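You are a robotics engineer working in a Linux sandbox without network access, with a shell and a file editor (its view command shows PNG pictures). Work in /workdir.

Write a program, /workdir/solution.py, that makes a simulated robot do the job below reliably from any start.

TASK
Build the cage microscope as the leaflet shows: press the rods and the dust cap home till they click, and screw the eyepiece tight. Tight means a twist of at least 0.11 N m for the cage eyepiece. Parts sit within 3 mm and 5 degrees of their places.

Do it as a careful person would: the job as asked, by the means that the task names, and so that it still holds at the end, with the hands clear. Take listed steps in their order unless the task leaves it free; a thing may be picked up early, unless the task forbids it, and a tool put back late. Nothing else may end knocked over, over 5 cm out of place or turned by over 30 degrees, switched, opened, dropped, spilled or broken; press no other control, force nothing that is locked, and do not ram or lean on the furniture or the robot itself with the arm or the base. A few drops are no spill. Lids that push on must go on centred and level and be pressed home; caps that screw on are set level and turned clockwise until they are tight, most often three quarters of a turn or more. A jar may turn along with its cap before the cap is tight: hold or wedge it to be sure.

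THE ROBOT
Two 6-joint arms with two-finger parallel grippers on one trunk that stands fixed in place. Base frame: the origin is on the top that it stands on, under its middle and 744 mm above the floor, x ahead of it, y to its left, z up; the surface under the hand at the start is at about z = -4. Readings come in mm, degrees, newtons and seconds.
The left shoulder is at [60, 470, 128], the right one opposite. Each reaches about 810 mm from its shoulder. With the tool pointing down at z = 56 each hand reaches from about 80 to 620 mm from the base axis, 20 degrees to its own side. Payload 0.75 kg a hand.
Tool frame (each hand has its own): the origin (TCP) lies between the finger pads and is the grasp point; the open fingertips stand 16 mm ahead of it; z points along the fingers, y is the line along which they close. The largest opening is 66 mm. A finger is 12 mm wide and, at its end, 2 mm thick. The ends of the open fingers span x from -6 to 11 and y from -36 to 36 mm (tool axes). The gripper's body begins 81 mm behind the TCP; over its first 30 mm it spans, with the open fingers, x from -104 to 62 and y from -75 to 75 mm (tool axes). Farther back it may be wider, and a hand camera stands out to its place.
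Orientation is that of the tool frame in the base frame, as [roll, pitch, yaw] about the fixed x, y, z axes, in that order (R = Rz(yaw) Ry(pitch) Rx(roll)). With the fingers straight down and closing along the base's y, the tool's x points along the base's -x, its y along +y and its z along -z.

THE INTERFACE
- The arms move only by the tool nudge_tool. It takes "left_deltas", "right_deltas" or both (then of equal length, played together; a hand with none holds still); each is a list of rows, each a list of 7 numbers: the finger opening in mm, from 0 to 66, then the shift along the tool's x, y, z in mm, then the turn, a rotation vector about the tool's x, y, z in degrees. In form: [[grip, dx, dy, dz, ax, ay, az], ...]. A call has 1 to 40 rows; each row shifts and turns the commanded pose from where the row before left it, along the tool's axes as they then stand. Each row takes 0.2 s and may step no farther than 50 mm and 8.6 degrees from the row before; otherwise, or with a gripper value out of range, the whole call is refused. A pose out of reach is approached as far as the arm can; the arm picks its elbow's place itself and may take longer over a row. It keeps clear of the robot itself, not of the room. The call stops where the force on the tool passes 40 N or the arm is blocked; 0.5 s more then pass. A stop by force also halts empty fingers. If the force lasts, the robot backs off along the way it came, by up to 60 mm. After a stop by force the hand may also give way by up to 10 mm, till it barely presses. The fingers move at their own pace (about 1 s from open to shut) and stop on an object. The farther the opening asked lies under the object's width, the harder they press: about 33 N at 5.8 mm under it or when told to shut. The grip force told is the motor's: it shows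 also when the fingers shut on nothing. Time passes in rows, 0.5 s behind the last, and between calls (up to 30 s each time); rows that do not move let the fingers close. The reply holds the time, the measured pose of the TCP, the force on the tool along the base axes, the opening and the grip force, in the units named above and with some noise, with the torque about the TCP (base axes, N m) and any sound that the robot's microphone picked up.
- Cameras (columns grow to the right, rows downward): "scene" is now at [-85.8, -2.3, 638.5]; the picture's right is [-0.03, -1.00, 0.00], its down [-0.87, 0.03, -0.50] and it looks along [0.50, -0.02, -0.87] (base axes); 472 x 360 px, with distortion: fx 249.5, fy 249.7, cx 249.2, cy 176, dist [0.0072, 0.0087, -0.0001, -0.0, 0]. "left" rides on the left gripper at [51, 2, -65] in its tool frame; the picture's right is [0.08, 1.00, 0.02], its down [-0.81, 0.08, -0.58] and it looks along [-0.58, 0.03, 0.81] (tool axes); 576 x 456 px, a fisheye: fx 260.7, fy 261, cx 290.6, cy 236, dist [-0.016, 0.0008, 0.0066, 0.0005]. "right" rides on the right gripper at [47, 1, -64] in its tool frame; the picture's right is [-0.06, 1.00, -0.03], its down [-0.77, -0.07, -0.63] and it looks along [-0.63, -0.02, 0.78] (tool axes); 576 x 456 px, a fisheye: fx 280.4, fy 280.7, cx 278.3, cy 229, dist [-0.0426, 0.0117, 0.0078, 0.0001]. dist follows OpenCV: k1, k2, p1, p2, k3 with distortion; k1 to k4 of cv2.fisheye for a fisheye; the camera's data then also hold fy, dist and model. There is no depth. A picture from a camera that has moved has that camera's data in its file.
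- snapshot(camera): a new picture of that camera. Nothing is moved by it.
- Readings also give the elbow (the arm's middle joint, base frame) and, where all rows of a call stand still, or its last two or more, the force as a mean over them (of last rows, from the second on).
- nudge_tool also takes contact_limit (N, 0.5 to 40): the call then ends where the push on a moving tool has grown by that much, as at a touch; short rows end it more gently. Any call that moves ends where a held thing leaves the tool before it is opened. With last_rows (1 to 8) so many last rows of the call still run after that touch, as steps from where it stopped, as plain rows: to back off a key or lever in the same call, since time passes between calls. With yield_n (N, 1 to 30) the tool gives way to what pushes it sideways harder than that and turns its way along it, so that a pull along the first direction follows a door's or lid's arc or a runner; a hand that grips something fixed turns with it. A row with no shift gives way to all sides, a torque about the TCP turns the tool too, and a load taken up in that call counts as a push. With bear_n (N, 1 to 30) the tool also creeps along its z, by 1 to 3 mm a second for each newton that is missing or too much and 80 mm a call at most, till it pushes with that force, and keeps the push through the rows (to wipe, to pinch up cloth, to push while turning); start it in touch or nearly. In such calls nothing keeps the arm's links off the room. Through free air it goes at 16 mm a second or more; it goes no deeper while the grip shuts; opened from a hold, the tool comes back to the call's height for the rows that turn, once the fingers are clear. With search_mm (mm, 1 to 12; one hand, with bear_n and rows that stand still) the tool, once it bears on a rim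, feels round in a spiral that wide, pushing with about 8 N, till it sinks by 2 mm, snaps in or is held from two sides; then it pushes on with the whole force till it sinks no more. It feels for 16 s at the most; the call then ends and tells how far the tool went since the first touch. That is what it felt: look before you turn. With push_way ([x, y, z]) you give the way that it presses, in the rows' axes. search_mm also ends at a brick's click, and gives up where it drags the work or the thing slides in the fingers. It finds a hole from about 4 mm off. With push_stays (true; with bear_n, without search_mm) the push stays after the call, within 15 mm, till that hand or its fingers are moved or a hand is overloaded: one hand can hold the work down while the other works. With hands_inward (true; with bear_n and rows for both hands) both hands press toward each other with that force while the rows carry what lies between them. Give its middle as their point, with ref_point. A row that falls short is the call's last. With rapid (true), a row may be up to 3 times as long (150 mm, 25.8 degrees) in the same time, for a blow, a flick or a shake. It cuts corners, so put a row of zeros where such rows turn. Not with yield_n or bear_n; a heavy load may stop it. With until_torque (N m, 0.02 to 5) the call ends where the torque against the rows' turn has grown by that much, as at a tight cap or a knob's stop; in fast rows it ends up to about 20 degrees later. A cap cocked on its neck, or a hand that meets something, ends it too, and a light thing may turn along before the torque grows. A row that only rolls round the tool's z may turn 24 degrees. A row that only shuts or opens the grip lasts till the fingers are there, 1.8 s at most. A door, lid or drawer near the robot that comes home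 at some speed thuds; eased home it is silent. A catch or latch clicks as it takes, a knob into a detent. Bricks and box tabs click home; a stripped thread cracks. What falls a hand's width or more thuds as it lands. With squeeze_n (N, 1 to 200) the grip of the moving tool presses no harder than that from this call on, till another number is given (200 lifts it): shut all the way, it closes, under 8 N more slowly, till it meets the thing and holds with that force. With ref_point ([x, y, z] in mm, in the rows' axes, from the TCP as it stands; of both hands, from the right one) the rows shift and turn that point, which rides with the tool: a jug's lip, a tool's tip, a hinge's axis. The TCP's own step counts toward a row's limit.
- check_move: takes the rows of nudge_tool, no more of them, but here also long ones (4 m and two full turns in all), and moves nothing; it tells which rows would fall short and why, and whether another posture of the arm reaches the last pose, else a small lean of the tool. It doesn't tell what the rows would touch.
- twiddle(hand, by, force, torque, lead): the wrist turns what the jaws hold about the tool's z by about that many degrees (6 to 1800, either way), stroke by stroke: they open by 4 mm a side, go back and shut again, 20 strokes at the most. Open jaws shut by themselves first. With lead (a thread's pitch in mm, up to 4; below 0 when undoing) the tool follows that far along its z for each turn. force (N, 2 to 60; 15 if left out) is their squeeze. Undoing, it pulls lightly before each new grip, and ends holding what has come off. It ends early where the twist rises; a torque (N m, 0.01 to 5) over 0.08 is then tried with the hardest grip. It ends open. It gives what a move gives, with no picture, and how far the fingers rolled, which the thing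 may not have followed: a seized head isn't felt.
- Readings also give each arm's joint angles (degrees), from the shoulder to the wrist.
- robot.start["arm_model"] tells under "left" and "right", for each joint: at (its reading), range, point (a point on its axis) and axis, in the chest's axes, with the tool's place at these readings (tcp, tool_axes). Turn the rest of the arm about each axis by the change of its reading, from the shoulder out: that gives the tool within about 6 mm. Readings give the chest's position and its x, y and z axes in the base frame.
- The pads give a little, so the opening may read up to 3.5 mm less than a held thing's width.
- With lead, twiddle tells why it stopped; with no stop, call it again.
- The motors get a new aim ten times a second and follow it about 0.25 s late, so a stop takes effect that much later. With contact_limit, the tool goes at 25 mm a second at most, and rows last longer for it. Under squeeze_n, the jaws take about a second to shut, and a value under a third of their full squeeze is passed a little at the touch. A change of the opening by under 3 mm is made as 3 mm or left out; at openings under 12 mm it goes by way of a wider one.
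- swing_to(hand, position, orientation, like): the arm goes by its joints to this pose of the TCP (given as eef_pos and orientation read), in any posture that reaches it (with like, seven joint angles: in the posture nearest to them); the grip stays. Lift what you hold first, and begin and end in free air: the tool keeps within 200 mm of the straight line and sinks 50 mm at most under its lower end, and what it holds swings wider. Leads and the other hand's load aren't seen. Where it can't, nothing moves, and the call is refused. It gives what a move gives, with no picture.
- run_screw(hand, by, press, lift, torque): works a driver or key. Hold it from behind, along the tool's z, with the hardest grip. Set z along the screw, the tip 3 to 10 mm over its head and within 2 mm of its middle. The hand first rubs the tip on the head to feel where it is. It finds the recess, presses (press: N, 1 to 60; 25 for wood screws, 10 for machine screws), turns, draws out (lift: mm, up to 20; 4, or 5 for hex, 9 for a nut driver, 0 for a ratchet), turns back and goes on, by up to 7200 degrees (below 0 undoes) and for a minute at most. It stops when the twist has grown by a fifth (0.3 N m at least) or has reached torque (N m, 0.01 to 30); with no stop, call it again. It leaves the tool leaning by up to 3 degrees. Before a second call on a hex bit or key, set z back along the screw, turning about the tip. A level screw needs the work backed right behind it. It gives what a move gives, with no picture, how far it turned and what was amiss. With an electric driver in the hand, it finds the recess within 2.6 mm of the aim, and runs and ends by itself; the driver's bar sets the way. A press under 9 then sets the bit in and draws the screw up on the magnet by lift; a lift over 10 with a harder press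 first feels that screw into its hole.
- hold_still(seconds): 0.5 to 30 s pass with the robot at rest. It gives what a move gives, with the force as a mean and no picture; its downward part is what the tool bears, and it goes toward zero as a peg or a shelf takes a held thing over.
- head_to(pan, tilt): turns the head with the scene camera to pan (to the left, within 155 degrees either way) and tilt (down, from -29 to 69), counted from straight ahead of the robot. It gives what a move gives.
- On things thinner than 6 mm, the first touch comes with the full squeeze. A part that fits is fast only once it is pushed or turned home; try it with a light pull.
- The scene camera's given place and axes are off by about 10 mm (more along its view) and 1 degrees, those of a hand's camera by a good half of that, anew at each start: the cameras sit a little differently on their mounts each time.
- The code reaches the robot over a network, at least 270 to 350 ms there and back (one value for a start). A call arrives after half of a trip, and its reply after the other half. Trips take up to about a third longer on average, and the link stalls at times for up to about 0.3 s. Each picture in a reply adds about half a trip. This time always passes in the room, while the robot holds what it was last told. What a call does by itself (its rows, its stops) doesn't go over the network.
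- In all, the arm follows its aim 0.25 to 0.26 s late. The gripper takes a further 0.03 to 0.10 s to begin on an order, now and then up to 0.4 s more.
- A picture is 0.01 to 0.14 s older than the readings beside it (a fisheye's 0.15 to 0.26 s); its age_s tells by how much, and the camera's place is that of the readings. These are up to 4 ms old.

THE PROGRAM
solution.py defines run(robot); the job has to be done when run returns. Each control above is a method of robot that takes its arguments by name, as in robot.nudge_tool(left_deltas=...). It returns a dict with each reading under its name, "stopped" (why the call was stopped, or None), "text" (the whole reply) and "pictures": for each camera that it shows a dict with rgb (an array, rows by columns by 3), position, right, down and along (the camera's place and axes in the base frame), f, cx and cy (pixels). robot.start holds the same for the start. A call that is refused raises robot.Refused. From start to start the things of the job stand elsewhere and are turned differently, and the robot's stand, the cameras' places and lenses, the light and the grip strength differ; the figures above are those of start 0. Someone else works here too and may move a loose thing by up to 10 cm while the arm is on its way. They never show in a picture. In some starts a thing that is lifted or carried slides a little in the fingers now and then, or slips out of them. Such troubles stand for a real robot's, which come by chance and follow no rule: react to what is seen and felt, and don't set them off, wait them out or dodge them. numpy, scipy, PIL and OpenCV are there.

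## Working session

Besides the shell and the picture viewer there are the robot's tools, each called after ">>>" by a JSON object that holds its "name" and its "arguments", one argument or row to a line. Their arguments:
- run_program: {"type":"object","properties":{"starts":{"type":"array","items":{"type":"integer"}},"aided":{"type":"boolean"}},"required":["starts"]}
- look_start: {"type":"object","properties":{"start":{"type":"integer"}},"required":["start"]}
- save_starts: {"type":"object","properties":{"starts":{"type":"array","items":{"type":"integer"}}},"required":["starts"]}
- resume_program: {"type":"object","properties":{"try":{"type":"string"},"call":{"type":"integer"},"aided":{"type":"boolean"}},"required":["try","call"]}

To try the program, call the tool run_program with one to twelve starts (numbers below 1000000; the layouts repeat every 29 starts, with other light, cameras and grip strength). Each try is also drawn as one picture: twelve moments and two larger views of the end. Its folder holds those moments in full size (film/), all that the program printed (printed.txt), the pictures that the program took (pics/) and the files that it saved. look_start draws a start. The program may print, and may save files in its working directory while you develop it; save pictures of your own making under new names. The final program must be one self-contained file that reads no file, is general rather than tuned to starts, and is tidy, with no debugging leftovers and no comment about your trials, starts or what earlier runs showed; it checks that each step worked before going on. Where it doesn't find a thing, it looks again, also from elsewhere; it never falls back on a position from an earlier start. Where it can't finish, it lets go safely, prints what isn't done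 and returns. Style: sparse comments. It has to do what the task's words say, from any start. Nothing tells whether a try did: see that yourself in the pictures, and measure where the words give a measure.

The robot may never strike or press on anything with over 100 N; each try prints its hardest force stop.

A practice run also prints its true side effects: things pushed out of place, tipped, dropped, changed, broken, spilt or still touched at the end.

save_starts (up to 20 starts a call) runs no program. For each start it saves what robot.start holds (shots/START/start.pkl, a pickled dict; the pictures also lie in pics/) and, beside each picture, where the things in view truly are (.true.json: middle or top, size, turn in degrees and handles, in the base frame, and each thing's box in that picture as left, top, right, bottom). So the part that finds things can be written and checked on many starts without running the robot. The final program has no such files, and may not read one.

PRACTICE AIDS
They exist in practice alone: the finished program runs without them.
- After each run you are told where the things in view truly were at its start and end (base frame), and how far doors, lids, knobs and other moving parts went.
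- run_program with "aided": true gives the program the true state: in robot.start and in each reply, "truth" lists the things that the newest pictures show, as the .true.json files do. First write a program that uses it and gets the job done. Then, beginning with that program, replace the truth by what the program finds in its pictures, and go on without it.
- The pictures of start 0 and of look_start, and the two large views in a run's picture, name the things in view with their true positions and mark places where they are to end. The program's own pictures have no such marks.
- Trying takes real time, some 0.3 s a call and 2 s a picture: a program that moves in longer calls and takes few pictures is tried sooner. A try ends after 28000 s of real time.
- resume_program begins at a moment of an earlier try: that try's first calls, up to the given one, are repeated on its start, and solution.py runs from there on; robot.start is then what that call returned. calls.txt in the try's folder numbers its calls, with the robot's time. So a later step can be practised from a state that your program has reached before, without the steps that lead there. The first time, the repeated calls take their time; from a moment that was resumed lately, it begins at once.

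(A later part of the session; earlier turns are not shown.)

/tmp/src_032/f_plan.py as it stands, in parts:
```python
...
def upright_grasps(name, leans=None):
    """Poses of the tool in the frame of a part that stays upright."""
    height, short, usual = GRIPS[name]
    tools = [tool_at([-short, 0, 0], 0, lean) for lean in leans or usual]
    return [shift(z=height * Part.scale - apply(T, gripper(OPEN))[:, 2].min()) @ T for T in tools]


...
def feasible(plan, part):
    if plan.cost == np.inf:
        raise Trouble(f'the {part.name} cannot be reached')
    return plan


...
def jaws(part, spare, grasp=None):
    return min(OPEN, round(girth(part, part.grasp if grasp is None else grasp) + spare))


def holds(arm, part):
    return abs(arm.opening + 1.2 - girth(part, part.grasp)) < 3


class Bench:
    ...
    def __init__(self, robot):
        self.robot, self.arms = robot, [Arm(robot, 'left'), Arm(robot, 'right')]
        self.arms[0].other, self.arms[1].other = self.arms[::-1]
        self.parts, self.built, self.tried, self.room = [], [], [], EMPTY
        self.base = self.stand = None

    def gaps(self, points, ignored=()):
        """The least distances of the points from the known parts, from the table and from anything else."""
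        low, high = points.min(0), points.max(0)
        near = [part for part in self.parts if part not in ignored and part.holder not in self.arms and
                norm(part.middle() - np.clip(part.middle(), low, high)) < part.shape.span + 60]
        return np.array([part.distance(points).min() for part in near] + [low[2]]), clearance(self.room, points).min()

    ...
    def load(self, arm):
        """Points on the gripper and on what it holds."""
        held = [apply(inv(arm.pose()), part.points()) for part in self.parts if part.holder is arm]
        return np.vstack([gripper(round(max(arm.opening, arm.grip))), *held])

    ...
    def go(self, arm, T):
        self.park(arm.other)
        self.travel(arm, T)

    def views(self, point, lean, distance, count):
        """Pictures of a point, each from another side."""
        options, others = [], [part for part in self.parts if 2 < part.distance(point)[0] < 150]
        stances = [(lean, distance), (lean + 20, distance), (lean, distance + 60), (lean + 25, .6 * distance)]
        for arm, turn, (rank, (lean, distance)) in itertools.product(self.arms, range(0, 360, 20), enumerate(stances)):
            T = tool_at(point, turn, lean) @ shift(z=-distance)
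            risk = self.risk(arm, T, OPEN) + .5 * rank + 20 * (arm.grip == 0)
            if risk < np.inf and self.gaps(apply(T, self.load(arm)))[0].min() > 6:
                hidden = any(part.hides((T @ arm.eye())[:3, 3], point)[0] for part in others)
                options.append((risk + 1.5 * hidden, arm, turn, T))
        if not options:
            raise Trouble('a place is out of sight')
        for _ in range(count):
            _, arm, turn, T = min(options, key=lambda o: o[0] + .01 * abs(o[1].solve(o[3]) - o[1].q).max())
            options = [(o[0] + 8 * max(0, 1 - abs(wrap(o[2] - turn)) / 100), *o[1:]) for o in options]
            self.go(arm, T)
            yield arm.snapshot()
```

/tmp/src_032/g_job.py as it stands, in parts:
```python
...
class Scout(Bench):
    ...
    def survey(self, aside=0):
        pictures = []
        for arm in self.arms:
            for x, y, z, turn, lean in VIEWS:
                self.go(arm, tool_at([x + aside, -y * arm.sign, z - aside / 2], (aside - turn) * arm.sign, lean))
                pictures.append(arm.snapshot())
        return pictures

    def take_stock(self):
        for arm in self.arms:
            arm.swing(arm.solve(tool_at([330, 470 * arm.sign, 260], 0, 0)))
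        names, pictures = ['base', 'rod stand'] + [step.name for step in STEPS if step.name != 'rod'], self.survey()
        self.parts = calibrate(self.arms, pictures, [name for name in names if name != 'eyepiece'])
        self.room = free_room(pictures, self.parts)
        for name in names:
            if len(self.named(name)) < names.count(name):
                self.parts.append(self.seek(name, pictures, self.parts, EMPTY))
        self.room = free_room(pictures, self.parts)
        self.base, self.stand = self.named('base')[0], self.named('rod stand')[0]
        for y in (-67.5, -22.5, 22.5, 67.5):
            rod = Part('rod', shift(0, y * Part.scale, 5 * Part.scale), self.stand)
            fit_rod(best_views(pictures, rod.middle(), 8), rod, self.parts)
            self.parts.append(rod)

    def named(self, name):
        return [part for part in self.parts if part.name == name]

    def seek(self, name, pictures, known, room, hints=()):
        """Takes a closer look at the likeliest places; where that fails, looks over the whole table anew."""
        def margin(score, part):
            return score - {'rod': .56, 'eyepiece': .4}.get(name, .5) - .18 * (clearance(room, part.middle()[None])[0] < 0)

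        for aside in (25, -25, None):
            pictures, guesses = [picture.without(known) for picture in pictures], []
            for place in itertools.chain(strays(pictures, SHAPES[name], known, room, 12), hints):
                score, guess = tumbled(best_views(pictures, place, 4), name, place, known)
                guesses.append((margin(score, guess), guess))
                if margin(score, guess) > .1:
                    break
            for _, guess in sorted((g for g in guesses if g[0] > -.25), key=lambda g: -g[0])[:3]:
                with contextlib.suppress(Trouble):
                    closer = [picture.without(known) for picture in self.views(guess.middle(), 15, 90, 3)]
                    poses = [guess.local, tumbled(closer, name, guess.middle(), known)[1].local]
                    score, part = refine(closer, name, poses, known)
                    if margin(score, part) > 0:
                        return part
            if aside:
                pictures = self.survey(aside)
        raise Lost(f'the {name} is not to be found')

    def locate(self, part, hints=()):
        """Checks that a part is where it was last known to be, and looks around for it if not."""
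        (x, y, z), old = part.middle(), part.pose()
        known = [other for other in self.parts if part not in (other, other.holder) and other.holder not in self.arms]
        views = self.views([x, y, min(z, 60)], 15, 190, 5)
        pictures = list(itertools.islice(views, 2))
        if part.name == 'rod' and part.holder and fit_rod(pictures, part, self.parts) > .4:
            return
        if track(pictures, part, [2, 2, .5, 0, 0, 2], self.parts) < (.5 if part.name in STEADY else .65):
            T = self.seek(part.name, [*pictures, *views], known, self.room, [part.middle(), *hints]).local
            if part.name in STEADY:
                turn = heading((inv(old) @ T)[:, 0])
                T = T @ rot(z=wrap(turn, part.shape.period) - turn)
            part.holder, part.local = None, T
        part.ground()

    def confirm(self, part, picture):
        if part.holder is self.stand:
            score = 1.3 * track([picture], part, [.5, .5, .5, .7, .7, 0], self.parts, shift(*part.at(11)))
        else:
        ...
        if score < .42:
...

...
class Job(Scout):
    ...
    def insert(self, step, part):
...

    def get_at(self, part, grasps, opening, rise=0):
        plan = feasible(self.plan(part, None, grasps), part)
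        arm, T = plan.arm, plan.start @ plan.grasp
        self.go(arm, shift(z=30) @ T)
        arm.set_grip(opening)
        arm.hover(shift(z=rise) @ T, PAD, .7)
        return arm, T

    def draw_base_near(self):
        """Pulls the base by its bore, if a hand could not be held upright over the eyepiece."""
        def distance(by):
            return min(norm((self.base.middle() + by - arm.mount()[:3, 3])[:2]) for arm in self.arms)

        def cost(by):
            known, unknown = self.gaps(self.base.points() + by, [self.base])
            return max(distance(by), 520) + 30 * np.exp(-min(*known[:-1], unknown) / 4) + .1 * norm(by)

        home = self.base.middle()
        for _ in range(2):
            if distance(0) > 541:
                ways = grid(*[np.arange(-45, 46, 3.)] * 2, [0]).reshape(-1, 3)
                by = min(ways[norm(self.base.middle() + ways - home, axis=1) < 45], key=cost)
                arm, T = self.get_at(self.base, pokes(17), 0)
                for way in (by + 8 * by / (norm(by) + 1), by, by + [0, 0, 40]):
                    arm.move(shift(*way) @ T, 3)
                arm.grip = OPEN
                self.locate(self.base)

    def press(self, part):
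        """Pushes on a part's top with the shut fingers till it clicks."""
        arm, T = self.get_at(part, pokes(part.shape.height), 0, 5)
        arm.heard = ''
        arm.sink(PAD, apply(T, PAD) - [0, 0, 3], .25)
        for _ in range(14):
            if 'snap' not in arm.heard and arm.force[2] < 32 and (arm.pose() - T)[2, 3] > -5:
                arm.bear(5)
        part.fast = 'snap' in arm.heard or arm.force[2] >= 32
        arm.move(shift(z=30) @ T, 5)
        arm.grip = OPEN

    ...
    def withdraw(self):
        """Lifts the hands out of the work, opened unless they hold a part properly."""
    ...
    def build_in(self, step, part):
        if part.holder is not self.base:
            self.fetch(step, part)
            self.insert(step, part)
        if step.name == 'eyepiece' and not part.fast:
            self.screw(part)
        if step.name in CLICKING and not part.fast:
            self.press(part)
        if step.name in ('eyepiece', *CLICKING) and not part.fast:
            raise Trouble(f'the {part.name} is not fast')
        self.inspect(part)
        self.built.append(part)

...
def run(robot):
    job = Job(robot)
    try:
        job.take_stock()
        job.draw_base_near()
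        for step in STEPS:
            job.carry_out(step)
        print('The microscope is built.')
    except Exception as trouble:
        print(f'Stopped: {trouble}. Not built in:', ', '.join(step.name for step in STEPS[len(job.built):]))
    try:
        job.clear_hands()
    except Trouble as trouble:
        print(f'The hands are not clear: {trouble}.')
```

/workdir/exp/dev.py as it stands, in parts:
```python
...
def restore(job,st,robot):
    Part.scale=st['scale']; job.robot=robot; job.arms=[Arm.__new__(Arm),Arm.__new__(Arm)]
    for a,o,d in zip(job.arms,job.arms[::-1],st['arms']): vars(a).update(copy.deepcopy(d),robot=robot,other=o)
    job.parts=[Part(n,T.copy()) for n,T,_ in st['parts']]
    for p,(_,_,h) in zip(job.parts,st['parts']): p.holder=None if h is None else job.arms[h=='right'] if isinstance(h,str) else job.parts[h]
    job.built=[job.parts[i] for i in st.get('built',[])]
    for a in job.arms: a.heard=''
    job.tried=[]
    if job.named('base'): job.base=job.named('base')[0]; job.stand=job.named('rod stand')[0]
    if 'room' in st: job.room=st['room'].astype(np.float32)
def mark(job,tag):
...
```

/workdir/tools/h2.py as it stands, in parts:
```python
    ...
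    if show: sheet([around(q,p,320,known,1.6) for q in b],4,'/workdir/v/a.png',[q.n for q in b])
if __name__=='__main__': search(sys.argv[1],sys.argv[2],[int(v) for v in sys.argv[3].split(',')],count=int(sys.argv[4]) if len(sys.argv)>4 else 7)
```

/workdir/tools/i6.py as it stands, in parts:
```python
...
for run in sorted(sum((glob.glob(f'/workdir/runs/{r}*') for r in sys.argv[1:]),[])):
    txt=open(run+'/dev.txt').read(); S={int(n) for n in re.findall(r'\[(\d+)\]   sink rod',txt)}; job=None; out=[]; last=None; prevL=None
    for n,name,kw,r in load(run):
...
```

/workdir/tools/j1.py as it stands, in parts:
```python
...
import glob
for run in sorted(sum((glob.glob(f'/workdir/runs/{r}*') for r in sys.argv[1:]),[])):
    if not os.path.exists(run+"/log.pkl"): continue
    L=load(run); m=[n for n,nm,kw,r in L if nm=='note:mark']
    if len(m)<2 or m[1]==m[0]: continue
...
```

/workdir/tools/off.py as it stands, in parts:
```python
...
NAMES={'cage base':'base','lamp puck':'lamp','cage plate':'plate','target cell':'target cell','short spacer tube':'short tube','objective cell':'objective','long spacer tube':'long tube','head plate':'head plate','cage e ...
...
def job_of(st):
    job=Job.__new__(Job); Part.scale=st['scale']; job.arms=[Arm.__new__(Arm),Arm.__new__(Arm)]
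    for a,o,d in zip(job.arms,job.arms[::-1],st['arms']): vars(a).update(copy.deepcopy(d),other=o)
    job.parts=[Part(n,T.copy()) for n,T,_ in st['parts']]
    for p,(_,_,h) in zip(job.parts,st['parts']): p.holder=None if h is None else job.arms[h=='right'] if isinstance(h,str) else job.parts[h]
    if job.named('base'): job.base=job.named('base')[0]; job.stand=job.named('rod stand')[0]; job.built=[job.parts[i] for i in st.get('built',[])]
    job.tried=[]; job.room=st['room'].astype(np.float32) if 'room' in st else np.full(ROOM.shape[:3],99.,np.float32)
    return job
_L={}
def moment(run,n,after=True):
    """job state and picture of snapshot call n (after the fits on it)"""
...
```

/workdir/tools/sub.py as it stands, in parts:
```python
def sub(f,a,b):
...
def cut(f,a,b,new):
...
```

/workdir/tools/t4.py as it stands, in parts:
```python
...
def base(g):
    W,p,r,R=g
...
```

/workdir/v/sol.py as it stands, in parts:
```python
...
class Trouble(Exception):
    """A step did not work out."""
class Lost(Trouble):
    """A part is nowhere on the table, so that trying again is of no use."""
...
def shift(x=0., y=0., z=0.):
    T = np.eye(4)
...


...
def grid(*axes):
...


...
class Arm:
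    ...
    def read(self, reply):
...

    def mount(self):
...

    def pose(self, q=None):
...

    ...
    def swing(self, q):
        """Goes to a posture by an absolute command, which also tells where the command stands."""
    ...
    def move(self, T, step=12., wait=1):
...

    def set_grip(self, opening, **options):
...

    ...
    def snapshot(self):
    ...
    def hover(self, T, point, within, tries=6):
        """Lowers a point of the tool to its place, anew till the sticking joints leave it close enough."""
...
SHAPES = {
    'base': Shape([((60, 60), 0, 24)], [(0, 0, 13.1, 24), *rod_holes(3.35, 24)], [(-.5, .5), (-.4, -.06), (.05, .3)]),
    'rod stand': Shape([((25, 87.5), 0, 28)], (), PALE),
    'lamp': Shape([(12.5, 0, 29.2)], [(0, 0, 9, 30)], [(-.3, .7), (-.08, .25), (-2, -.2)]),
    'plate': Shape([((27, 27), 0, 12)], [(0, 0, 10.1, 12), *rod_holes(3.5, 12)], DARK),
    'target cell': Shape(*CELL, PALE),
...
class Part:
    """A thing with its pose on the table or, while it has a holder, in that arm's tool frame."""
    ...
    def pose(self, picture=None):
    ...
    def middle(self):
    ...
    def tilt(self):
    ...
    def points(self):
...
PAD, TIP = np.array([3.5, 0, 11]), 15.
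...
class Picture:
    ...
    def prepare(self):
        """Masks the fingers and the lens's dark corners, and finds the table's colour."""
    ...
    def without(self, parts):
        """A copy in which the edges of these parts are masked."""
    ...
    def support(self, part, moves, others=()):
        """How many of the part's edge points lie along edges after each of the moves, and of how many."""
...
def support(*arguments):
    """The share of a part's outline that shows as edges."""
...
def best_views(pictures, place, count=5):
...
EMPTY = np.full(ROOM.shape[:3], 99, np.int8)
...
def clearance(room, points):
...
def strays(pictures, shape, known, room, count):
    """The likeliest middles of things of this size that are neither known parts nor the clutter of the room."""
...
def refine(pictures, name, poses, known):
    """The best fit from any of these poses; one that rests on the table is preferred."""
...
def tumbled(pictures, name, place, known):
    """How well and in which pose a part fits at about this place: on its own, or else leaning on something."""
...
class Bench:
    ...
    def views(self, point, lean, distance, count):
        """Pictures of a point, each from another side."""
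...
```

```bash
cd /workdir/tools && cat > /tmp/ed.py <<'E'
from sub import *
sub('src/f_plan.py','''        self.parts, self.built, self.tried, self.room = [], [], [], EMPTY
        self.base = self.stand = None
''','''        self.parts, self.built, self.tried, self.background, self.room = [], [], [], [], EMPTY
        self.base = self.stand = self.site = None
''')
sub('src/g_job.py','''            self.parts.append(rod)

''','''            self.parts.append(rod)
        self.site, self.background = self.base.middle(), [picture.without(self.parts) for picture in pictures]

''')
sub('src/g_job.py','''        def margin(score, part):
            return score - {'rod': .56, 'eyepiece': .4}.get(name, .5) - .18 * (clearance(room, part.middle()[None])[0] < 0)
''','''        def margin(score, part):
            """By how much a find beats chance, and the edges that were in its place from the start."""
            chance = {'rod': .56, 'eyepiece': .4}.get(name, .5) + .18 * (clearance(room, part.middle()[None])[0] < 0)
            before = support(best_views(self.background, part.middle()), part)[0] if self.background else 0
            return score - chance - 2 * max(before - .2, 0)
''')
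cut('src/g_job.py','    def get_at(','    def press(','''    def get_at(self, part, grasps, opening, rise=0):
        """Brings the fingers to a part that is in its place."""
        plan = feasible(self.plan(part, None, grasps), part)
        arm, tool = plan.arm, inv(self.base.pose()) @ plan.start @ plan.grasp
        self.go(arm, shift(z=40) @ self.base.pose() @ tool)
        self.confirm(self.base, arm.snapshot())
        arm.set_grip(opening)
        arm.hover(shift(z=rise) @ self.base.pose() @ tool, PAD, .7)
        return arm, self.base.pose() @ tool

    def draw_base_near(self, lamp):
        """Slides the base nearer by the lamp in it, if a hand could not be held upright over the eyepiece."""
        def distance(by):
            return min(norm((self.base.middle() + by - arm.mount()[:3, 3])[:2]) for arm in self.arms)

        def cost(by):
            swept = np.vstack([self.base.points() + by * share for share in (.5, 1)])
            known, unknown = self.gaps(swept, [self.base, lamp])
            return max(distance(by), 520) + 30 * np.exp(-min([*known[:-1], unknown]) / 4) + .1 * norm(by)

        for _ in range(3):
            ways = grid(*[np.arange(-42, 43, 3.)] * 2, [0]).reshape(-1, 3)
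            by = min(self.site - self.base.middle() + ways[norm(ways, axis=1) < 43], key=cost)
            if distance(0) < max(541, distance(by) + 6):
                return
            arm, T = self.get_at(lamp, upright_grasps(lamp.name), jaws(lamp, 12))
            arm.set_grip(0)
            if not holds(arm, lamp):
                raise Trouble(f'the fingers missed the {lamp.name}')
            arm.move(shift(*by) @ T, 3)
            arm.move(shift(*2 * by - (arm.pose() - T)[:3, 3]) @ T, 3)
            arm.swing(arm.q)
            self.base.local = shift(*(arm.pose() - T)[:2, 3]) @ self.base.local
            self.withdraw()
            self.locate(self.base)

''')
sub('src/g_job.py','''            self.insert(step, part)
''','''            self.insert(step, part)
        if step.name == 'lamp':
            self.draw_base_near(part)
''')
sub('src/g_job.py','''        job.draw_base_near()
''','')
E
python3 - < /tmp/ed.py
cat > j2.py <<'E'
# j2.py RUN.. : every first search of locate, offline, with the background's support
from off import *
import re,glob
def background(run):
    L=sol_L(run); n0,st=[(n,kw['state']) for n,nm,kw,r in L if nm=='note:mark'][0]; job=job_of(st); out=[]
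    for n in [n for n,nm,kw,r in L if nm=='snapshot'][:18]:
        j,p=moment(run,n,False); p.arm=job.arms[p.arm.side=='right']; Part.scale=st['scale']; p.prepare(); out.append(p.without(job.parts))
    return out,job.room
import off
def sol_L(run):
    if run not in off._L: off._L.clear(); off._L[run]=load(run)
    return off._L[run]
def searches(run):
    txt=open(run+'/dev.txt').read(); txt=txt[txt.index('mark stock'):]; sn=[n for n,nm,kw,r in sol_L(run) if nm=='snapshot']; seen=[]
    for blk in re.split('DROPPING|has slipped|left the',txt)[1:]:
        m=re.search(r'\[(\d+)\]   tumbled ([a-z ]+) \[(\d+, \d+, \d+, \d+)\]',blk)
        if m: yield m[2],[n for n in sn if n<=int(m[1])][-5:]
def search(run,name,ns,bg,room):
    M=[moment(run,n,False) for n in ns]; job=M[-1][0]; pics=[m[1] for m in M]
    cand=[p for p in job.named(name) if p not in job.built]; part=min(cand,key=lambda p:(p.holder is not None,abs(p.middle()[2]-10)))
    known=[p for p in job.parts if p is not part]
    th={tuple(t['centre']):t['tilt'] for p in pics for t in p.truth or [] if NAMES.get(t['name'])==name and min(norm(k.middle()-t['centre']) for k in known)>13}
    print(run[-11:],name,ns,'true',th,'last',part.middle().round()); pics=[p.without(known) for p in pics]
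    for i,place in enumerate(strays(pics,SHAPES[name],known,room,12)):
        s,p=tumbled(best_views(pics,place,4),name,place,known); b=support(best_views(bg,p.middle()),p)[0]
        d=min([norm(p.middle()-c) for c in th],default=-1); dp=min([norm(place-c) for c in th],default=-1)
        if s>.4 or dp<50: print('  ',i,place.round(),round(dp),'score',round(s,2),'bg',round(b,2),'clut',int(clearance(room,p.middle()[None])[0]<0),p.middle().round(),round(p.tilt()),'TRUE' if 0<=d<8 else round(d),flush=True)
if __name__=='__main__':
  for run in sorted(sum((glob.glob(f'/workdir/runs/{r}') for r in sys.argv[1:]),[])):
    bg,room=background(run)
    for name,ns in searches(run): search(run,name,ns,bg,room)
E
(timeout 560 python3 j2.py '032_start4[1235]' '032_start52' > /tmp/j2a.txt 2>&1 &) ; timeout 560 python3 j2.py '032_start59' '032_start4[79]' '032_start5[06]' > /tmp/j2b.txt 2>&1; cat /tmp/j2a.txt /tmp/j2b.txt
```

```text
032_start41 rod [317, 324, 332, 335, 341] true {(397.0, 145.0, 23.0): 90} last [331. 128.  10.]
   2 [556. 180.   9.] 163 score 0.74 bg 0.66 clut 0 [586. 187.  55.] 30 196
   3 [432.  96.   3.] 63 score 0.53 bg 0.15 clut 0 [362.  97.   3.] 90 62
   6 [380. 160.   9.] 27 score 0.33 bg 0.31 clut 0 [380. 161.   3.] 90 31
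   8 [572. -40.  27.] 255 score 0.59 bg 0.61 clut 0 [575.  35.   7.] 82 210
   9 [564.  52.  15.] 191 score 0.62 bg 0.65 clut 1 [565. 121.   8.] 89 171
   10 [544. -28.  48.] 228 score 0.65 bg 0.48 clut 0 [561.  41.  19.] 71 194
032_start42 rod [198, 204, 211, 215, 221] true {(368.0, 134.0, 19.0): 73} last [357.  97.  10.]
   0 [360. 116.  15.] 20 score 0.8 bg -0.17 clut 0 [364. 133.  20.] 73 TRUE
   2 [368. 152.  27.] 20 score 0.79 bg -0.17 clut 0 [364. 132.  20.] 73 TRUE
   4 [352.  84.   9.] 53 score 0.78 bg -0.18 clut 0 [364. 132.  20.] 73 TRUE
   8 [ 540. -144.    3.] 327 score 0.68 bg 0.57 clut 1 [544. -73.   3.] 90 273
   11 [556. 148.  15.] 189 score 0.75 bg 0.74 clut 0 [554.  90.   3.] 90 191
032_start42 rod [938, 945, 949, 952, 959] true {(263.0, 119.0, 9.0): 82} last [316.  85.  10.]
   0 [308. 104.   3.] 48 score 0.82 bg -0.06 clut 0 [259. 118.  11.] 82 TRUE
   1 [244. 124.   9.] 20 score 0.77 bg -0.06 clut 0 [259. 118.  10.] 82 TRUE
   2 [468. 376.   9.] 329 score 0.56 bg 0.26 clut 0 [404. 423.  11.] 79 335
   3 [276. 112.   9.] 15 score 0.77 bg -0.06 clut 0 [259. 118.  10.] 82 TRUE
   6 [204. 136.  21.] 63 score 0.77 bg -0.06 clut 0 [259. 118.  10.] 82 TRUE
   9 [288. 196.   3.] 81 score 0.62 bg 0.41 clut 0 [347. 168.   3.] 90 98
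   10 [-40.  88.   3.] 305 score 0.55 bg 0.37 clut 0 [-32. 189.   3.] 90 303
   11 [212.  76.   9.] 67 score 0.43 bg 0.29 clut 0 [311.  73.   3.] 90 67
032_start42 rod [1191, 1198, 1205, 1213, 1218] true {(335.0, 54.0, 25.0): 90} last [354. -12.  10.]
   0 [312. 104.  27.] 55 score 0.74 bg -0.05 clut 0 [330.  52.  28.] 93 TRUE
   1 [348.   0.  27.] 56 score 0.75 bg -0.07 clut 0 [330.  51.  28.] 89 TRUE
   2 [332.  48.  27.] 7 score 0.76 bg -0.08 clut 0 [330.  51.  27.] 89 TRUE
   3 [324.  76.   9.] 29 score 0.57 bg -0.08 clut 0 [331.  52.  22.] 86 TRUE
   6 [288. -76.   9.] 139 score 0.6 bg 0.51 clut 0 [330. -69.   3.] 90 125
   9 [536. -92.  15.] 249 score 0.78 bg 0.65 clut 1 [541. -45.   3.] 90 230
032_start43 rod [174, 180, 186, 192, 198] true {(380.0, 172.0, 68.0): 0} last [382. 176.  10.]
   0 [240. 384.  15.] 260 score 0.44 bg 0.28 clut 0 [138. 360.   3.] 90 314
   1 [248. 356.  27.] 230 score 0.5 bg 0.38 clut 0 [127. 361.   3.] 90 323
   5 [556. 168.   9.] 186 score 0.68 bg 0.51 clut 1 [567.  96.   3.] 90 212
   11 [380. 176.  33.] 35 score 0.7 bg 0.15 clut 0 [379. 176.  66.] 0 TRUE
032_start43 rod [255, 261, 264, 267, 274] true {(300.0, 149.0, 29.0): 87} last [275.  95.  10.]
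   0 [280. 100.  27.] 53 score 0.77 bg -0.07 clut 0 [297. 151.  29.] 85 TRUE
   2 [228. 384.   9.] 247 score 0.56 bg 0.41 clut 0 [101. 358.   8.] 84 289
   3 [556. 168.   9.] 257 score 0.72 bg 0.68 clut 0 [556. 103.   3.] 90 261
   4 [300. 156.  27.] 7 score 0.77 bg -0.07 clut 0 [297. 151.  29.] 85 TRUE
   8 [168. 320.  21.] 216 score 0.56 bg 0.51 clut 1 [163. 429.   3.] 90 313
   11 [292. 124.   3.] 37 score 0.69 bg -0.1 clut 0 [298. 151.  24.] 78 TRUE
032_start43 rod [381, 387, 394, 400, 407] true {(259.0, 130.0, 1.0): 90} last [341. 159.  10.]
   0 [204. 120.   3.] 56 score 0.71 bg 0.03 clut 0 [260. 133.   3.] 90 TRUE
   2 [236. 128.   3.] 23 score 0.71 bg 0.02 clut 0 [260. 133.   3.] 90 TRUE
   3 [268. 136.   3.] 11 score 0.71 bg 0.02 clut 0 [259. 133.   3.] 90 TRUE
   4 [224. 384.   3.] 256 score 0.54 bg 0.49 clut 0 [101. 359.   3.] 90 278
   7 [316. 152.   3.] 61 score 0.74 bg 0.04 clut 0 [258. 133.   3.] 90 TRUE
   10 [556. 168.   9.] 300 score 0.7 bg 0.66 clut 0 [556.  91.   3.] 90 300
032_start43 rod [573, 576, 584, 591, 595] true {(294.0, 276.0, 1.0): 90} last [269. 185.  10.]
   1 [248. 316.   3.] 61 score 0.69 bg 0.03 clut 0 [293. 279.   3.] 90 TRUE
   2 [300. 272.   3.] 7 score 0.71 bg 0.06 clut 0 [287. 277.   3.] 90 TRUE
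   3 [272. 296.   3.] 30 score 0.68 bg 0.02 clut 0 [293. 279.   3.] 90 TRUE
   4 [324. 252.   3.] 38 score 0.68 bg 0.04 clut 0 [291. 279.   3.] 90 TRUE
   8 [556. 168.   9.] 283 score 0.74 bg 0.7 clut 0 [586. 171.  61.] 30 316
032_start45 rod [156, 163, 166, 169, 176] true {(315.0, -105.0, 2.0): 90} last [235. -84.  10.]
   0 [208. 184.  21.] 309 score 0.63 bg 0.09 clut 0 [300. 233.  15.] 79 339
   2 [344. 196.   3.] 302 score 0.69 bg 0.22 clut 0 [251. 246.  12.] 98 357
   3 [272. -92.   3.] 45 score 0.68 bg 0.09 clut 0 [ 319. -107.    3.] 90 TRUE
   4 [384. 184.  15.] 297 score 0.69 bg 0.14 clut 0 [306. 230.  15.] 80 336
   7 [-80. -96.   3.] 395 score 0.47 bg 0.4 clut 0 [ -84. -149.    3.] 90 401
   8 [ 236. -252.    9.] 167 score 0.52 bg 0.48 clut 0 [ 275. -185.    3.] 90 90
   9 [220. -72.  33.] 105 score 0.69 bg 0.11 clut 0 [ 323. -110.    3.] 90 10
   10 [ 352. -140.   39.] 63 score 0.41 bg 0.13 clut 0 [ 312. -112.    3.] 90 TRUE
   11 [548. -32.  21.] 245 score 0.76 bg 0.69 clut 0 [561. -35.  59.] 30 262
032_start45 rod [564, 567, 572, 577, 581] true {(331.0, -150.0, 26.0): 90} last [ 303. -213.   10.]
   0 [ 308. -200.   27.] 55 score 0.72 bg -0.04 clut 0 [ 333. -155.   26.] 88 TRUE
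   1 [ 356. -108.   27.] 49 score 0.74 bg -0.02 clut 0 [ 332. -155.   27.] 92 TRUE
   2 [ 328. -164.   27.] 14 score 0.74 bg -0.06 clut 0 [ 332. -155.   25.] 90 TRUE
   3 [ 344. -136.   21.] 20 score 0.71 bg -0.02 clut 0 [ 333. -153.   27.] 88 TRUE
   7 [204. 188.  21.] 361 score 0.74 bg 0.07 clut 0 [261. 228.  18.] 76 385
   8 [220. 160.  27.] 329 score 0.72 bg -0.02 clut 0 [265. 213.  25.] 69 369
   10 [ 232. -252.    3.] 144 score 0.51 bg 0.32 clut 0 [ 334. -277.   12.] 78 128
   11 [324. -72.   3.] 82 score 0.67 bg 0.57 clut 0 [267. -92.   3.] 90 90
032_start45 rod [752, 759, 766, 770, 777] true {(373.0, -103.0, 15.0): 102} last [ 392. -184.   10.]
   0 [ 384. -144.   21.] 43 score 0.79 bg -0.05 clut 0 [ 375. -107.    3.] 90 13
   1 [364. -64.   9.] 40 score 0.75 bg -0.04 clut 0 [ 375. -108.   14.] 77 TRUE
   2 [372. -96.  15.] 7 score 0.76 bg -0.04 clut 0 [ 375. -108.   14.] 77 TRUE
   5 [544. -32.  21.] 185 score 0.76 bg 0.69 clut 0 [561. -36.  58.] 29 204
   6 [ 320. -272.    3.] 178 score 0.57 bg 0.41 clut 0 [ 336. -275.    3.] 90 177
032_start52 rod [168, 175, 182, 186, 193] true {(322.0, 38.0, 22.0): 90} last [260.  61.  10.]
   1 [284. 304.  27.] 269 score 0.54 bg 0.21 clut 0 [331. 317.  15.] 76 279
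   3 [380.  24.  27.] 60 score 0.66 bg -0.05 clut 0 [321.  36.  31.] 85 9
   4 [504. -12.   9.] 189 score 0.71 bg 0.64 clut 0 [500.  40.   3.] 90 179
   7 [400. 296.  27.] 270 score 0.49 bg 0.2 clut 0 [335. 327.  13.] 84 289
   8 [652. 180.  21.] 359 score 0.44 bg -0.01 clut 0 [590. 154.   3.] 90 293
   9 [500. 108.   9.] 192 score 0.74 bg 0.62 clut 0 [500.  34.   3.] 90 179
   10 [168. 348.   3.] 347 score 0.73 bg 0.63 clut 0 [ 98. 355.   3.] 90 388
   11 [296. 332.  15.] 295 score 0.51 bg 0.35 clut 0 [364. 342.   3.] 90 308
032_start47 rod [172, 179, 185, 188, 194] true {(253.0, 184.0, 1.0): 90} last [322. 194.  10.]
   0 [204. 188.   3.] 49 score 0.67 bg 0.33 clut 0 [255. 188.   3.] 90 TRUE
   1 [248. 188.   3.] 7 score 0.63 bg 0.32 clut 0 [255. 189.   3.] 90 TRUE
   3 [216. 436.  27.] 256 score 0.6 bg 0.55 clut 1 [126. 392.   8.] 84 244
   4 [280. 472.  27.] 290 score 0.41 bg 0.29 clut 0 [254. 502.  20.] 76 319
   5 [220. 168.  27.] 45 score 0.31 bg 0.24 clut 0 [282. 192.  11.] 89 32
   6 [280. 188.   3.] 27 score 0.68 bg 0.26 clut 0 [255. 190.   3.] 90 TRUE
   8 [360. 212.   3.] 111 score 0.58 bg 0.59 clut 0 [318. 226.   3.] 90 77
   10 [316. 224.   3.] 75 score 0.51 bg 0.39 clut 0 [307. 232.   3.] 90 72
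   11 [136. 192.   9.] 118 score 0.72 bg 0.29 clut 0 [255. 187.   3.] 90 TRUE
032_start47 rod [314, 318, 325, 333, 336] true {(207.0, 188.0, 1.0): 90} last [285. 201.  10.]
   0 [176. 148.   3.] 51 score 0.73 bg -0.0 clut 0 [211. 193.   3.] 90 TRUE
   1 [208. 456.  21.] 269 score 0.66 bg 0.55 clut 1 [123. 394.   5.] 84 222
   2 [220. 204.   3.] 21 score 0.78 bg 0.02 clut 0 [215. 191.   3.] 90 9
   3 [244. 236.   3.] 61 score 0.73 bg 0.02 clut 0 [211. 191.   3.] 90 TRUE
   4 [200. 180.   3.] 11 score 0.76 bg 0.02 clut 0 [211. 192.   3.] 90 TRUE
   7 [280. 232.   3.] 85 score 0.59 bg 0.45 clut 0 [319. 225.   3.] 90 118
   9 [168. 364.   3.] 180 score 0.6 bg 0.54 clut 1 [167. 425.   3.] 90 240
   10 [352. 212.   3.] 147 score 0.5 bg 0.46 clut 0 [308. 226.   3.] 90 107
032_start47 rod [573, 581, 588, 591, 595] true {(251.0, 206.0, 1.0): 90} last [236. 277.  10.]
   0 [212. 452.  21.] 250 score 0.62 bg 0.56 clut 1 [127. 392.   9.] 87 224
   1 [208. 236.   3.] 52 score 0.74 bg 0.17 clut 0 [255. 211.   3.] 90 TRUE
   2 [296. 188.   3.] 49 score 0.74 bg 0.16 clut 0 [253. 209.   3.] 90 TRUE
   3 [280. 472.  27.] 269 score 0.42 bg 0.4 clut 0 [255. 516.  17.] 75 311
   4 [260. 208.   3.] 9 score 0.73 bg 0.17 clut 0 [255. 211.   3.] 90 TRUE
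   5 [220. 172.   3.] 46 score 0.34 bg 0.3 clut 0 [261. 186.   3.] 90 23
   8 [332. 156.   9.] 96 score 0.72 bg 0.16 clut 0 [253. 210.   3.] 90 TRUE
   10 [172. 368.   3.] 180 score 0.62 bg 0.5 clut 1 [174. 425.   3.] 90 232
   11 [356. 212.   9.] 105 score 0.43 bg 0.46 clut 0 [290. 224.  19.] 77 46
032_start49 rod [159, 166, 171, 174, 181] true {(299.0, -96.0, 28.0): 90} last [269. -24.  10.]
   0 [280. -40.  27.] 59 score 0.64 bg -0.01 clut 0 [301. -95.  25.] 90 TRUE
   1 [300. -92.  27.] 4 score 0.7 bg 0.01 clut 0 [300. -95.  26.] 89 TRUE
   2 [ 324. -152.   27.] 61 score 0.67 bg -0.02 clut 0 [302. -94.  30.] 90 TRUE
   3 [ 312. -120.   27.] 27 score 0.68 bg -0.01 clut 0 [302. -95.  30.] 90 TRUE
   4 [324. 356.  27.] 453 score 0.49 bg 0.05 clut 0 [276. 380.  15.] 80 477
   7 [216. 376.  27.] 479 score 0.47 bg 0.17 clut 0 [271. 390.  11.] 80 487
032_start49 rod [273, 280, 283, 289, 295] true {(210.0, 55.0, 32.0): 90} last [265.  18.  10.]
   0 [236.  32.  27.] 35 score 0.71 bg 0.04 clut 0 [215.  55.  30.] 88 TRUE
   4 [328. 384.   9.] 350 score 0.42 bg 0.23 clut 0 [289. 399.   3.] 90 354
   6 [620. 168.   3.] 426 score 0.46 bg 0.31 clut 1 [567.  66.   3.] 90 359
   7 [540. 128.  27.] 338 score 0.73 bg 0.69 clut 0 [558.  37.   3.] 90 350
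   8 [ 196. -164.    3.] 221 score 0.41 bg 0.37 clut 0 [233. -53.   7.] 96 113
   9 [260.  12.  39.] 66 score 0.72 bg 0.04 clut 0 [216.  53.  30.] 85 TRUE
   10 [200.  40.   3.] 34 score 0.53 bg 0.18 clut 0 [207.  35.   3.] 90 35
032_start50 rod [189, 195, 199, 205, 212] true {(294.0, 114.0, 7.0): 102} last [342.  58.  10.]
   0 [276. 132.   9.] 26 score 0.68 bg 0.06 clut 0 [295. 115.  15.] 80 8
   1 [324.  88.  21.] 42 score 0.71 bg 0.05 clut 0 [294. 116.  15.] 80 8
   2 [252. 152.   3.] 57 score 0.69 bg 0.05 clut 0 [294. 116.  15.] 80 8
   3 [560.  80.   9.] 268 score 0.74 bg 0.69 clut 0 [556.  46.   9.] 87 270
   4 [300. 108.  15.] 12 score 0.71 bg 0.05 clut 0 [294. 116.  15.] 80 8
   5 [420. 136.   3.] 128 score 0.71 bg 0.47 clut 0 [348. 140.   3.] 90 61
   6 [444. -44.   3.] 218 score 0.49 bg 0.42 clut 0 [378.  45.   3.] 90 109
   7 [ 524. -204.    3.] 392 score 0.72 bg 0.68 clut 1 [ 537. -124.    3.] 90 340
   8 [ 528. -144.    9.] 348 score 0.71 bg 0.73 clut 0 [ 529. -123.    3.] 90 333
   9 [580. 196.   9.] 298 score 0.72 bg 0.69 clut 0 [568. 138.   3.] 90 275
032_start50 rod [482, 489, 492, 495, 501] true {(331.0, 72.0, 18.0): 90} last [273.  40.  10.]
   0 [284.  48.  27.] 54 score 0.74 bg 0.04 clut 0 [330.  73.  24.] 90 TRUE
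   1 [372.  96.  27.] 48 score 0.66 bg 0.04 clut 0 [331.  73.  24.] 90 TRUE
   2 [320.  68.  33.] 19 score 0.71 bg 0.04 clut 0 [330.  73.  24.] 89 TRUE
   4 [292. 140.   3.] 80 score 0.7 bg 0.61 clut 0 [329. 140.   3.] 90 70
   8 [420. 136.   3.] 111 score 0.62 bg 0.5 clut 0 [346. 138.   3.] 90 69
   9 [432. -48.  21.] 157 score 0.49 bg 0.33 clut 0 [322. -50.  21.] 84 123
   10 [368. -40.  15.] 118 score 0.63 bg 0.54 clut 0 [325. -50.  12.] 91 123
   11 [324. 136.   3.] 66 score 0.65 bg 0.54 clut 0 [331. 138.   3.] 90 67
032_start50 rod [918, 924, 930, 934, 937] true {(232.0, 111.0, -5.0): 90} last [289. 160.  10.]
   0 [176. 104.   3.] 57 score 0.81 bg -0.0 clut 0 [232. 111.   3.] 90 TRUE
   2 [208. 108.   3.] 25 score 0.79 bg 0.0 clut 0 [234. 112.   3.] 90 8
   3 [244. 112.   3.] 14 score 0.8 bg -0.0 clut 0 [231. 112.   3.] 90 TRUE
   4 [332. 412.  27.] 319 score 0.6 bg 0.38 clut 0 [289. 467.  25.] 72 362
   5 [284. 120.   3.] 53 score 0.81 bg 0.0 clut 0 [232. 112.   3.] 90 TRUE
   9 [580. 196.   9.] 359 score 0.7 bg 0.67 clut 0 [568. 135.   3.] 90 337
   10 [344. 448.   9.] 355 score 0.62 bg 0.48 clut 0 [301. 484.  11.] 83 379
   11 [512. -88.  27.] 345 score 0.42 bg 0.56 clut 0 [ 519. -145.   15.] 81 385
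032_start50 rod [1130, 1136, 1143, 1150, 1156] true {(377.0, 43.0, 14.0): 109} last [335.  -6.  10.]
   0 [428.  56.   3.] 54 score 0.72 bg -0.11 clut 0 [379.  43.  22.] 70 TRUE
   1 [376.  40.   9.] 6 score 0.67 bg -0.17 clut 0 [377.  42.  18.] 74 TRUE
   2 [348.  36.  33.] 35 score 0.62 bg -0.15 clut 0 [376.  44.  21.] 71 TRUE
   4 [ 520. -196.    9.] 279 score 0.73 bg 0.72 clut 0 [ 530. -117.    3.] 90 222
   6 [280. 136.   9.] 134 score 0.64 bg 0.45 clut 0 [353. 131.   3.] 90 92
   8 [560.  80.   9.] 187 score 0.73 bg 0.62 clut 1 [549.  11.   3.] 90 175
   10 [412. 128.   9.] 92 score 0.68 bg 0.55 clut 0 [355. 136.   3.] 90 96
   11 [ 528. -144.    9.] 240 score 0.73 bg 0.61 clut 1 [549. -35.   3.] 90 189
032_start56 rod [180, 183, 186, 192, 198] true {(414.0, 90.0, -5.0): 90} last [345. 132.  10.]
   0 [452.  44.   3.] 60 score 0.73 bg -0.04 clut 0 [416.  88.   3.] 90 9
   1 [420.  84.   3.] 12 score 0.7 bg -0.02 clut 0 [419.  86.   3.] 90 11
   4 [400. 108.   3.] 24 score 0.67 bg -0.06 clut 0 [417.  90.   3.] 90 9
   7 [532. 308.  15.] 249 score 0.77 bg 0.64 clut 1 [543. 232.   3.] 90 193
   8 [352. 448.   9.] 364 score 0.53 bg 0.37 clut 0 [288. 462.  12.] 81 393
   10 [532. 188.  15.] 155 score 0.78 bg 0.64 clut 1 [545. 148.   3.] 90 144
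   11 [520. -16.  27.] 153 score 0.67 bg 0.7 clut 0 [538.  51.   3.] 90 130
032_start56 rod [318, 321, 324, 327, 331] true {(192.0, 138.0, -5.0): 90} last [280. 131.  10.]
   0 [140. 112.   3.] 59 score 0.8 bg 0.03 clut 0 [193. 136.   3.] 90 8
   1 [168. 124.   3.] 29 score 0.79 bg 0.03 clut 0 [193. 136.   3.] 90 9
   2 [236. 160.   3.] 50 score 0.8 bg 0.03 clut 0 [193. 136.   3.] 90 8
   3 [200. 140.   3.] 11 score 0.69 bg 0.03 clut 0 [194. 138.   3.] 90 8
   8 [420. 428.  21.] 370 score 0.42 bg 0.19 clut 1 [323. 478.  10.] 84 364
032_start56 rod [609, 612, 615, 618, 621] true {(164.0, 113.0, -5.0): 90} last [249. 161.  10.]
   0 [112.  88.   3.] 58 score 0.76 bg -0.0 clut 0 [165. 112.   3.] 90 8
   1 [148. 104.   3.] 20 score 0.73 bg -0.0 clut 0 [167. 112.   3.] 90 9
   3 [180. 120.   3.] 19 score 0.74 bg -0.0 clut 0 [168. 110.   3.] 90 9
   4 [216. 136.   3.] 57 score 0.8 bg 0.01 clut 0 [170. 109.   3.] 90 11
   7 [272. 436.   3.] 341 score 0.54 bg 0.51 clut 1 [325. 489.   3.] 90 409
   8 [532. -80.  15.] 416 score 0.52 bg 0.69 clut 1 [548.  13.   3.] 90 397
   9 [380. 452.   3.] 402 score 0.61 bg 0.4 clut 0 [282. 459.  11.] 94 366
   11 [536. 312.   9.] 422 score 0.7 bg 0.71 clut 0 [534. 216.   3.] 90 385
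032_start59 rod [170, 176, 179, 182, 186] true {(214.0, 158.0, 21.0): 69} last [232. 118.  10.]
   1 [228. 364.  21.] 206 score 0.64 bg 0.6 clut 1 [106. 363.   3.] 90 233
   2 [224. 212.   3.] 58 score 0.7 bg -0.04 clut 0 [215. 157.  25.] 68 TRUE
   4 [212. 392.   9.] 234 score 0.47 bg 0.34 clut 1 [303. 409.   3.] 90 267
   5 [216. 156.  27.] 7 score 0.71 bg -0.02 clut 0 [215. 158.  25.] 68 TRUE
   7 [528.  96.   9.] 320 score 0.78 bg 0.7 clut 0 [560.  95.  59.] 30 353
   10 [344. 328.  15.] 214 score 0.58 bg 0.26 clut 0 [287. 389.  19.] 75 243
   11 [240.  84.  15.] 79 score 0.49 bg 0.38 clut 0 [195.  80.  21.] 76 81
032_start59 rod [411, 418, 421, 424, 430] true {(194.0, 116.0, 65.0): 3} last [196. 120.  10.]
   0 [212. 376.  21.] 264 score 0.74 bg 0.45 clut 0 [108. 350.  12.] 101 255
   2 [304. 360.   9.] 273 score 0.49 bg 0.22 clut 0 [283. 394.  10.] 80 297
   3 [232. 396.   3.] 289 score 0.48 bg 0.34 clut 0 [296. 400.   3.] 90 309
   4 [-84. 216.   9.] 301 score 0.46 bg 0.32 clut 0 [-94. 123.   3.] 90 295
   5 [192. 116.  33.] 32 score 0.78 bg 0.09 clut 0 [196. 116.  70.] 3 TRUE
   7 [528.  96.   9.] 339 score 0.66 bg 0.26 clut 0 [494.  42.  23.] 72 312
```

```bash
cd /workdir/tools && cat > /tmp/ed.py <<'E'
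from sub import *
cut('src/g_job.py','    def seek(','    def locate(','''    def seek(self, name, pictures, known, room, hints=()):
        """Takes a closer look at the likeliest places; where that fails, looks over the whole table anew."""
        def margin(score, part):
            """By how much a find beats chance, and the edges that were in its place from the start."""
            chance = {'rod': .56, 'eyepiece': .4}.get(name, .5) + .18 * (clearance(room, part.middle()[None])[0] < 0)
            before = support(best_views(self.background, part.middle()), part)[0] if self.background else 0
            return score - max(chance, before + .3)

        def guesses(pictures):
            doubtful = []
            for place in itertools.chain(strays(pictures, SHAPES[name], known, room, 12), hints):
                score, guess = tumbled(best_views(pictures, place, 4), name, place, known)
                if margin(score, guess) > .1:
                    yield guess
                elif margin(score, guess) > -.25:
                    doubtful.append((margin(score, guess), guess))
            yield from [guess for _, guess in sorted(doubtful, key=lambda entry: -entry[0])[:3]]

        for aside in (25, -25, None):
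            for guess in guesses([picture.without(known) for picture in pictures]):
                with contextlib.suppress(Trouble):
                    closer = [picture.without(known) for picture in self.views(guess.middle(), 15, 90, 3)]
                    poses = [guess.local, tumbled(closer, name, guess.middle(), known)[1].local]
                    score, part = refine(closer, name, poses, known)
                    if margin(score, part) > 0:
                        return part
            if aside:
                pictures = self.survey(aside)
        raise Lost(f'the {name} is not to be found')

''')
# dev: background is rebuilt on resume from nothing
sub('exp/dev.py','''    job.tried=[]
''','''    job.tried=[]; job.background=[]
''')
sub('exp/dev.py','''job.stand=job.named('rod stand')[0]
''','''job.stand=job.named('rod stand')[0]; job.site=job.base.middle()
''')
sub('tools/off.py','''    job.tried=[]; job.room''','''    job.tried=[]; job.background=[]; job.room''')
E
python3 - < /tmp/ed.py; python3 i6.py 032 031
```

```text
 start46 417: (-0.4,-0.1>-0.0,-0.5,-4.8)
 start54 345: (0.2,-0.1>0.2,0.5,-3.7)
 start57 292: (-0.1,-0.5>1.6,-1.5,1.6) (0.1,0.6>1.2,-1.0,1.2) (-0.6,-0.5>-0.6,-0.9,-1.5)
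 start42 651: (0.3,-0.7>2.2,1.0,1.0) (-0.1,0.7>1.8,0.8,0.7) (0.1,-0.4>1.8,0.8,0.2) (1.1,1.2>2.8,1.8,0.6) (-1.3,-0.2>0.4,0.4,0.2) (1.0,0.0>2.6,0.9,-0.7) (-0.6,1.6>0.3,1.9,-0.4) (-0.4,-1.4>0.0,-0.8,-0.8) (1.4,0.1>2.0,0.2,-0.5) (-1.5,-0.1>-1.4,-0.0,-3.8) 
 start42 1024: (-0.0,-0.3>0.5,0.2,-3.7) 
 start42 1296: (-0.3,-0.1>0.3,-0.1,-0.1) (0.6,0.3>2.4,-0.1,0.6) (-0.5,0.8>0.7,-0.8,1.4) (-0.1,-0.1>1.4,-1.3,1.3) (0.7,-1.3>2.0,-2.5,1.1) (-1.4,-0.6>0.1,-2.2,1.8) (0.9,-0.6>2.5,-0.3,-0.6) (-0.8,1.3>0.6,1.5,-1.1) (-0.9,-1.6>0.9,-2.8,2.7) (1.5,0.7>1.2,0.7,-4.8)
 start43 320: (-0.1,-0.6>-0.2,-1.1,-2.6) 
 start43 458: (-0.2,-0.4>-0.4,-0.3,-4.4) 
 start43 636: (-0.3,-0.3>0.8,1.0,0.7) (-0.1,-0.6>0.6,0.8,0.1) (0.3,0.1>0.7,0.3,-4.0)
 start45 332: (0.4,0.1>1.4,-2.9,1.9) (0.9,0.2>1.9,-1.1,1.2) (-0.5,0.7>-0.8,0.3,-3.6) (0.5,-1.3>0.5,-0.8,-4.8) (0.3,1.1>0.1,0.9,-4.7) 
 start45 510: (-0.1,-0.0>0.1,-0.7,-3.3) 
 start45 628: (0.4,-0.2>0.9,0.2,-2.7) 
 start45 890: (-0.3,0.3>-0.5,0.6,-0.2) (-0.0,-0.7>-1.1,-0.7,3.8) (0.0,0.8>-0.2,1.1,1.5) (-0.4,0.7>-0.5,1.1,-3.0) 
 start45 1192: (-0.3,-0.0>1.9,0.6,3.3) (-0.9,-0.3>1.6,0.3,2.2) (2.6,1.9>6.1,1.1,8.7) (-0.6,1.1>0.7,1.3,0.1) (0.2,-1.2>3.0,0.1,4.7) (3.7,3.0>4.6,3.2,4.3) (-1.3,-0.2>0.7,0.1,5.3) (0.8,-0.9>2.6,-1.1,5.0) (-0.8,-1.2>2.1,0.1,3.9) (-0.9,-0.8>1.4,0.3,4.0) (-0.1,-0.2>1.7,0.2,3.5) (0.1,-0.0>2.2,-0.6,3.8) (2.3,0.9>4.8,0.7,8.7) (-0.6,0.6>0.8,1.2,1.5) (0.3,-1.3>1.9,-1.2,2.9) (0.9,0.3>1.5,0.3,0.8) (-1.4,-0.3>1.4,0.7,2.4) (1.1,-0.9>1.4,-0.9,2.0) (0.1,2.0>-0.9,2.1,-6.7) 
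 start45 1782: (0.2,-0.3>0.9,1.8,1.4) (-0.4,0.2>2.7,2.2,1.6) (0.5,-0.2>3.2,1.3,2.4) (-0.7,1.0>-0.3,0.8,-2.8)
 start47 262: (0.3,0.2>0.1,1.0,-2.0) 
 start47 425: (0.5,0.3>2.3,-0.9,1.4) (0.7,-0.4>2.5,-1.0,2.5) (-0.6,0.7>-0.5,-0.5,-3.1) 
 start47 654: (0.8,0.1>1.3,0.8,1.1) (0.4,-1.1>1.3,-0.5,0.6) (0.0,0.4>-2.7,-1.5,-10.2) 
 start47 811: (0.2,0.0>0.7,1.3,0.3) (0.3,-0.6>0.6,0.8,1.1) (0.2,2.4>-4.8,3.3,4.3) (-0.4,0.7>-8.2,2.2,3.7) (1.1,-0.3>1.0,0.3,-1.1) 
 start47 1159: (0.2,-0.2>1.3,1.0,1.0) (0.2,-0.8>0.1,-0.2,1.2) (-0.0,0.7>-0.6,1.3,5.2) (-0.2,-1.3>-4.4,-0.4,4.7) (-0.7,2.0>-8.5,0.7,3.9) (-0.7,0.3>-7.0,0.2,-0.5) (-2.4,-1.5>-2.1,-1.4,-1.2) 
 start47 1434: (0.4,-0.3>0.9,0.8,1.6) (0.7,-0.2>1.4,0.9,1.6) (0.7,0.2>0.6,1.0,2.8) (-0.5,-0.2>-0.1,0.8,2.7) (0.8,-0.7>0.7,0.3,2.7) (0.1,1.0>-8.1,3.2,3.3) (-0.4,-1.7>-2.5,-1.3,-4.7)
 start49 219: (-0.3,0.0>-0.2,0.1,-3.7) 
 start49 419: (-0.4,-0.2>0.6,-1.8,0.7) (0.4,0.1>1.1,-0.8,0.3)
 start50 269: (-0.3,-0.3>0.3,-1.8,1.8) (0.2,0.6>2.2,-0.6,2.9) (0.1,-1.3>0.9,-2.6,2.8) (1.1,1.1>2.8,-0.6,3.3) (-0.8,-0.3>0.6,-2.8,4.1) (0.3,-1.0>1.5,-1.9,1.5) (0.2,1.7>1.0,0.4,0.6) (-1.3,-0.9>-0.3,-2.8,0.6) (1.1,-0.1>2.2,-1.5,1.2) (-1.2,1.8>-1.8,-0.3,-3.8) 
 start50 553: (-0.1,0.4>-0.1,-0.2,2.8) (0.1,0.6>0.0,0.1,2.5) (-0.2,-0.6>-3.5,-2.9,4.5) (0.5,0.9>-1.9,-2.4,5.3) (-1.1,-0.5>-4.2,2.5,-11.2) 
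 start50 786: (0.2,0.0>3.0,-1.1,1.7) (0.5,-0.5>2.2,-1.3,2.2) (-0.9,-0.2>-0.9,-0.3,-4.6) 
 start50 981: (0.2,-0.4>1.8,-0.7,0.3) (0.4,-0.2>2.7,-1.2,0.4) (-0.3,0.4>-0.2,-2.4,5.3) (0.6,-1.2>0.4,-3.6,4.3) (0.3,0.5>0.3,-1.0,4.4) 
 start50 1495: (-0.1,-0.3>-0.0,0.2,-5.4)
 start56 261: (-0.5,0.6>0.2,-0.5,-3.9) 
 start56 402: (-0.2,0.6>0.3,0.3,-1.0) (0.4,0.3>1.5,-0.9,-0.2) (0.7,-2.6>1.1,-2.9,-1.0) (-0.1,-0.4>0.7,-0.7,-1.2) (-0.1,0.3>0.3,0.1,-4.0) 
 start56 694: (0.0,0.5>1.5,-0.7,-1.0) (0.7,0.4>1.1,0.6,-2.6)
 start59 307: (0.1,0.0>-0.4,0.1,-3.9)
```

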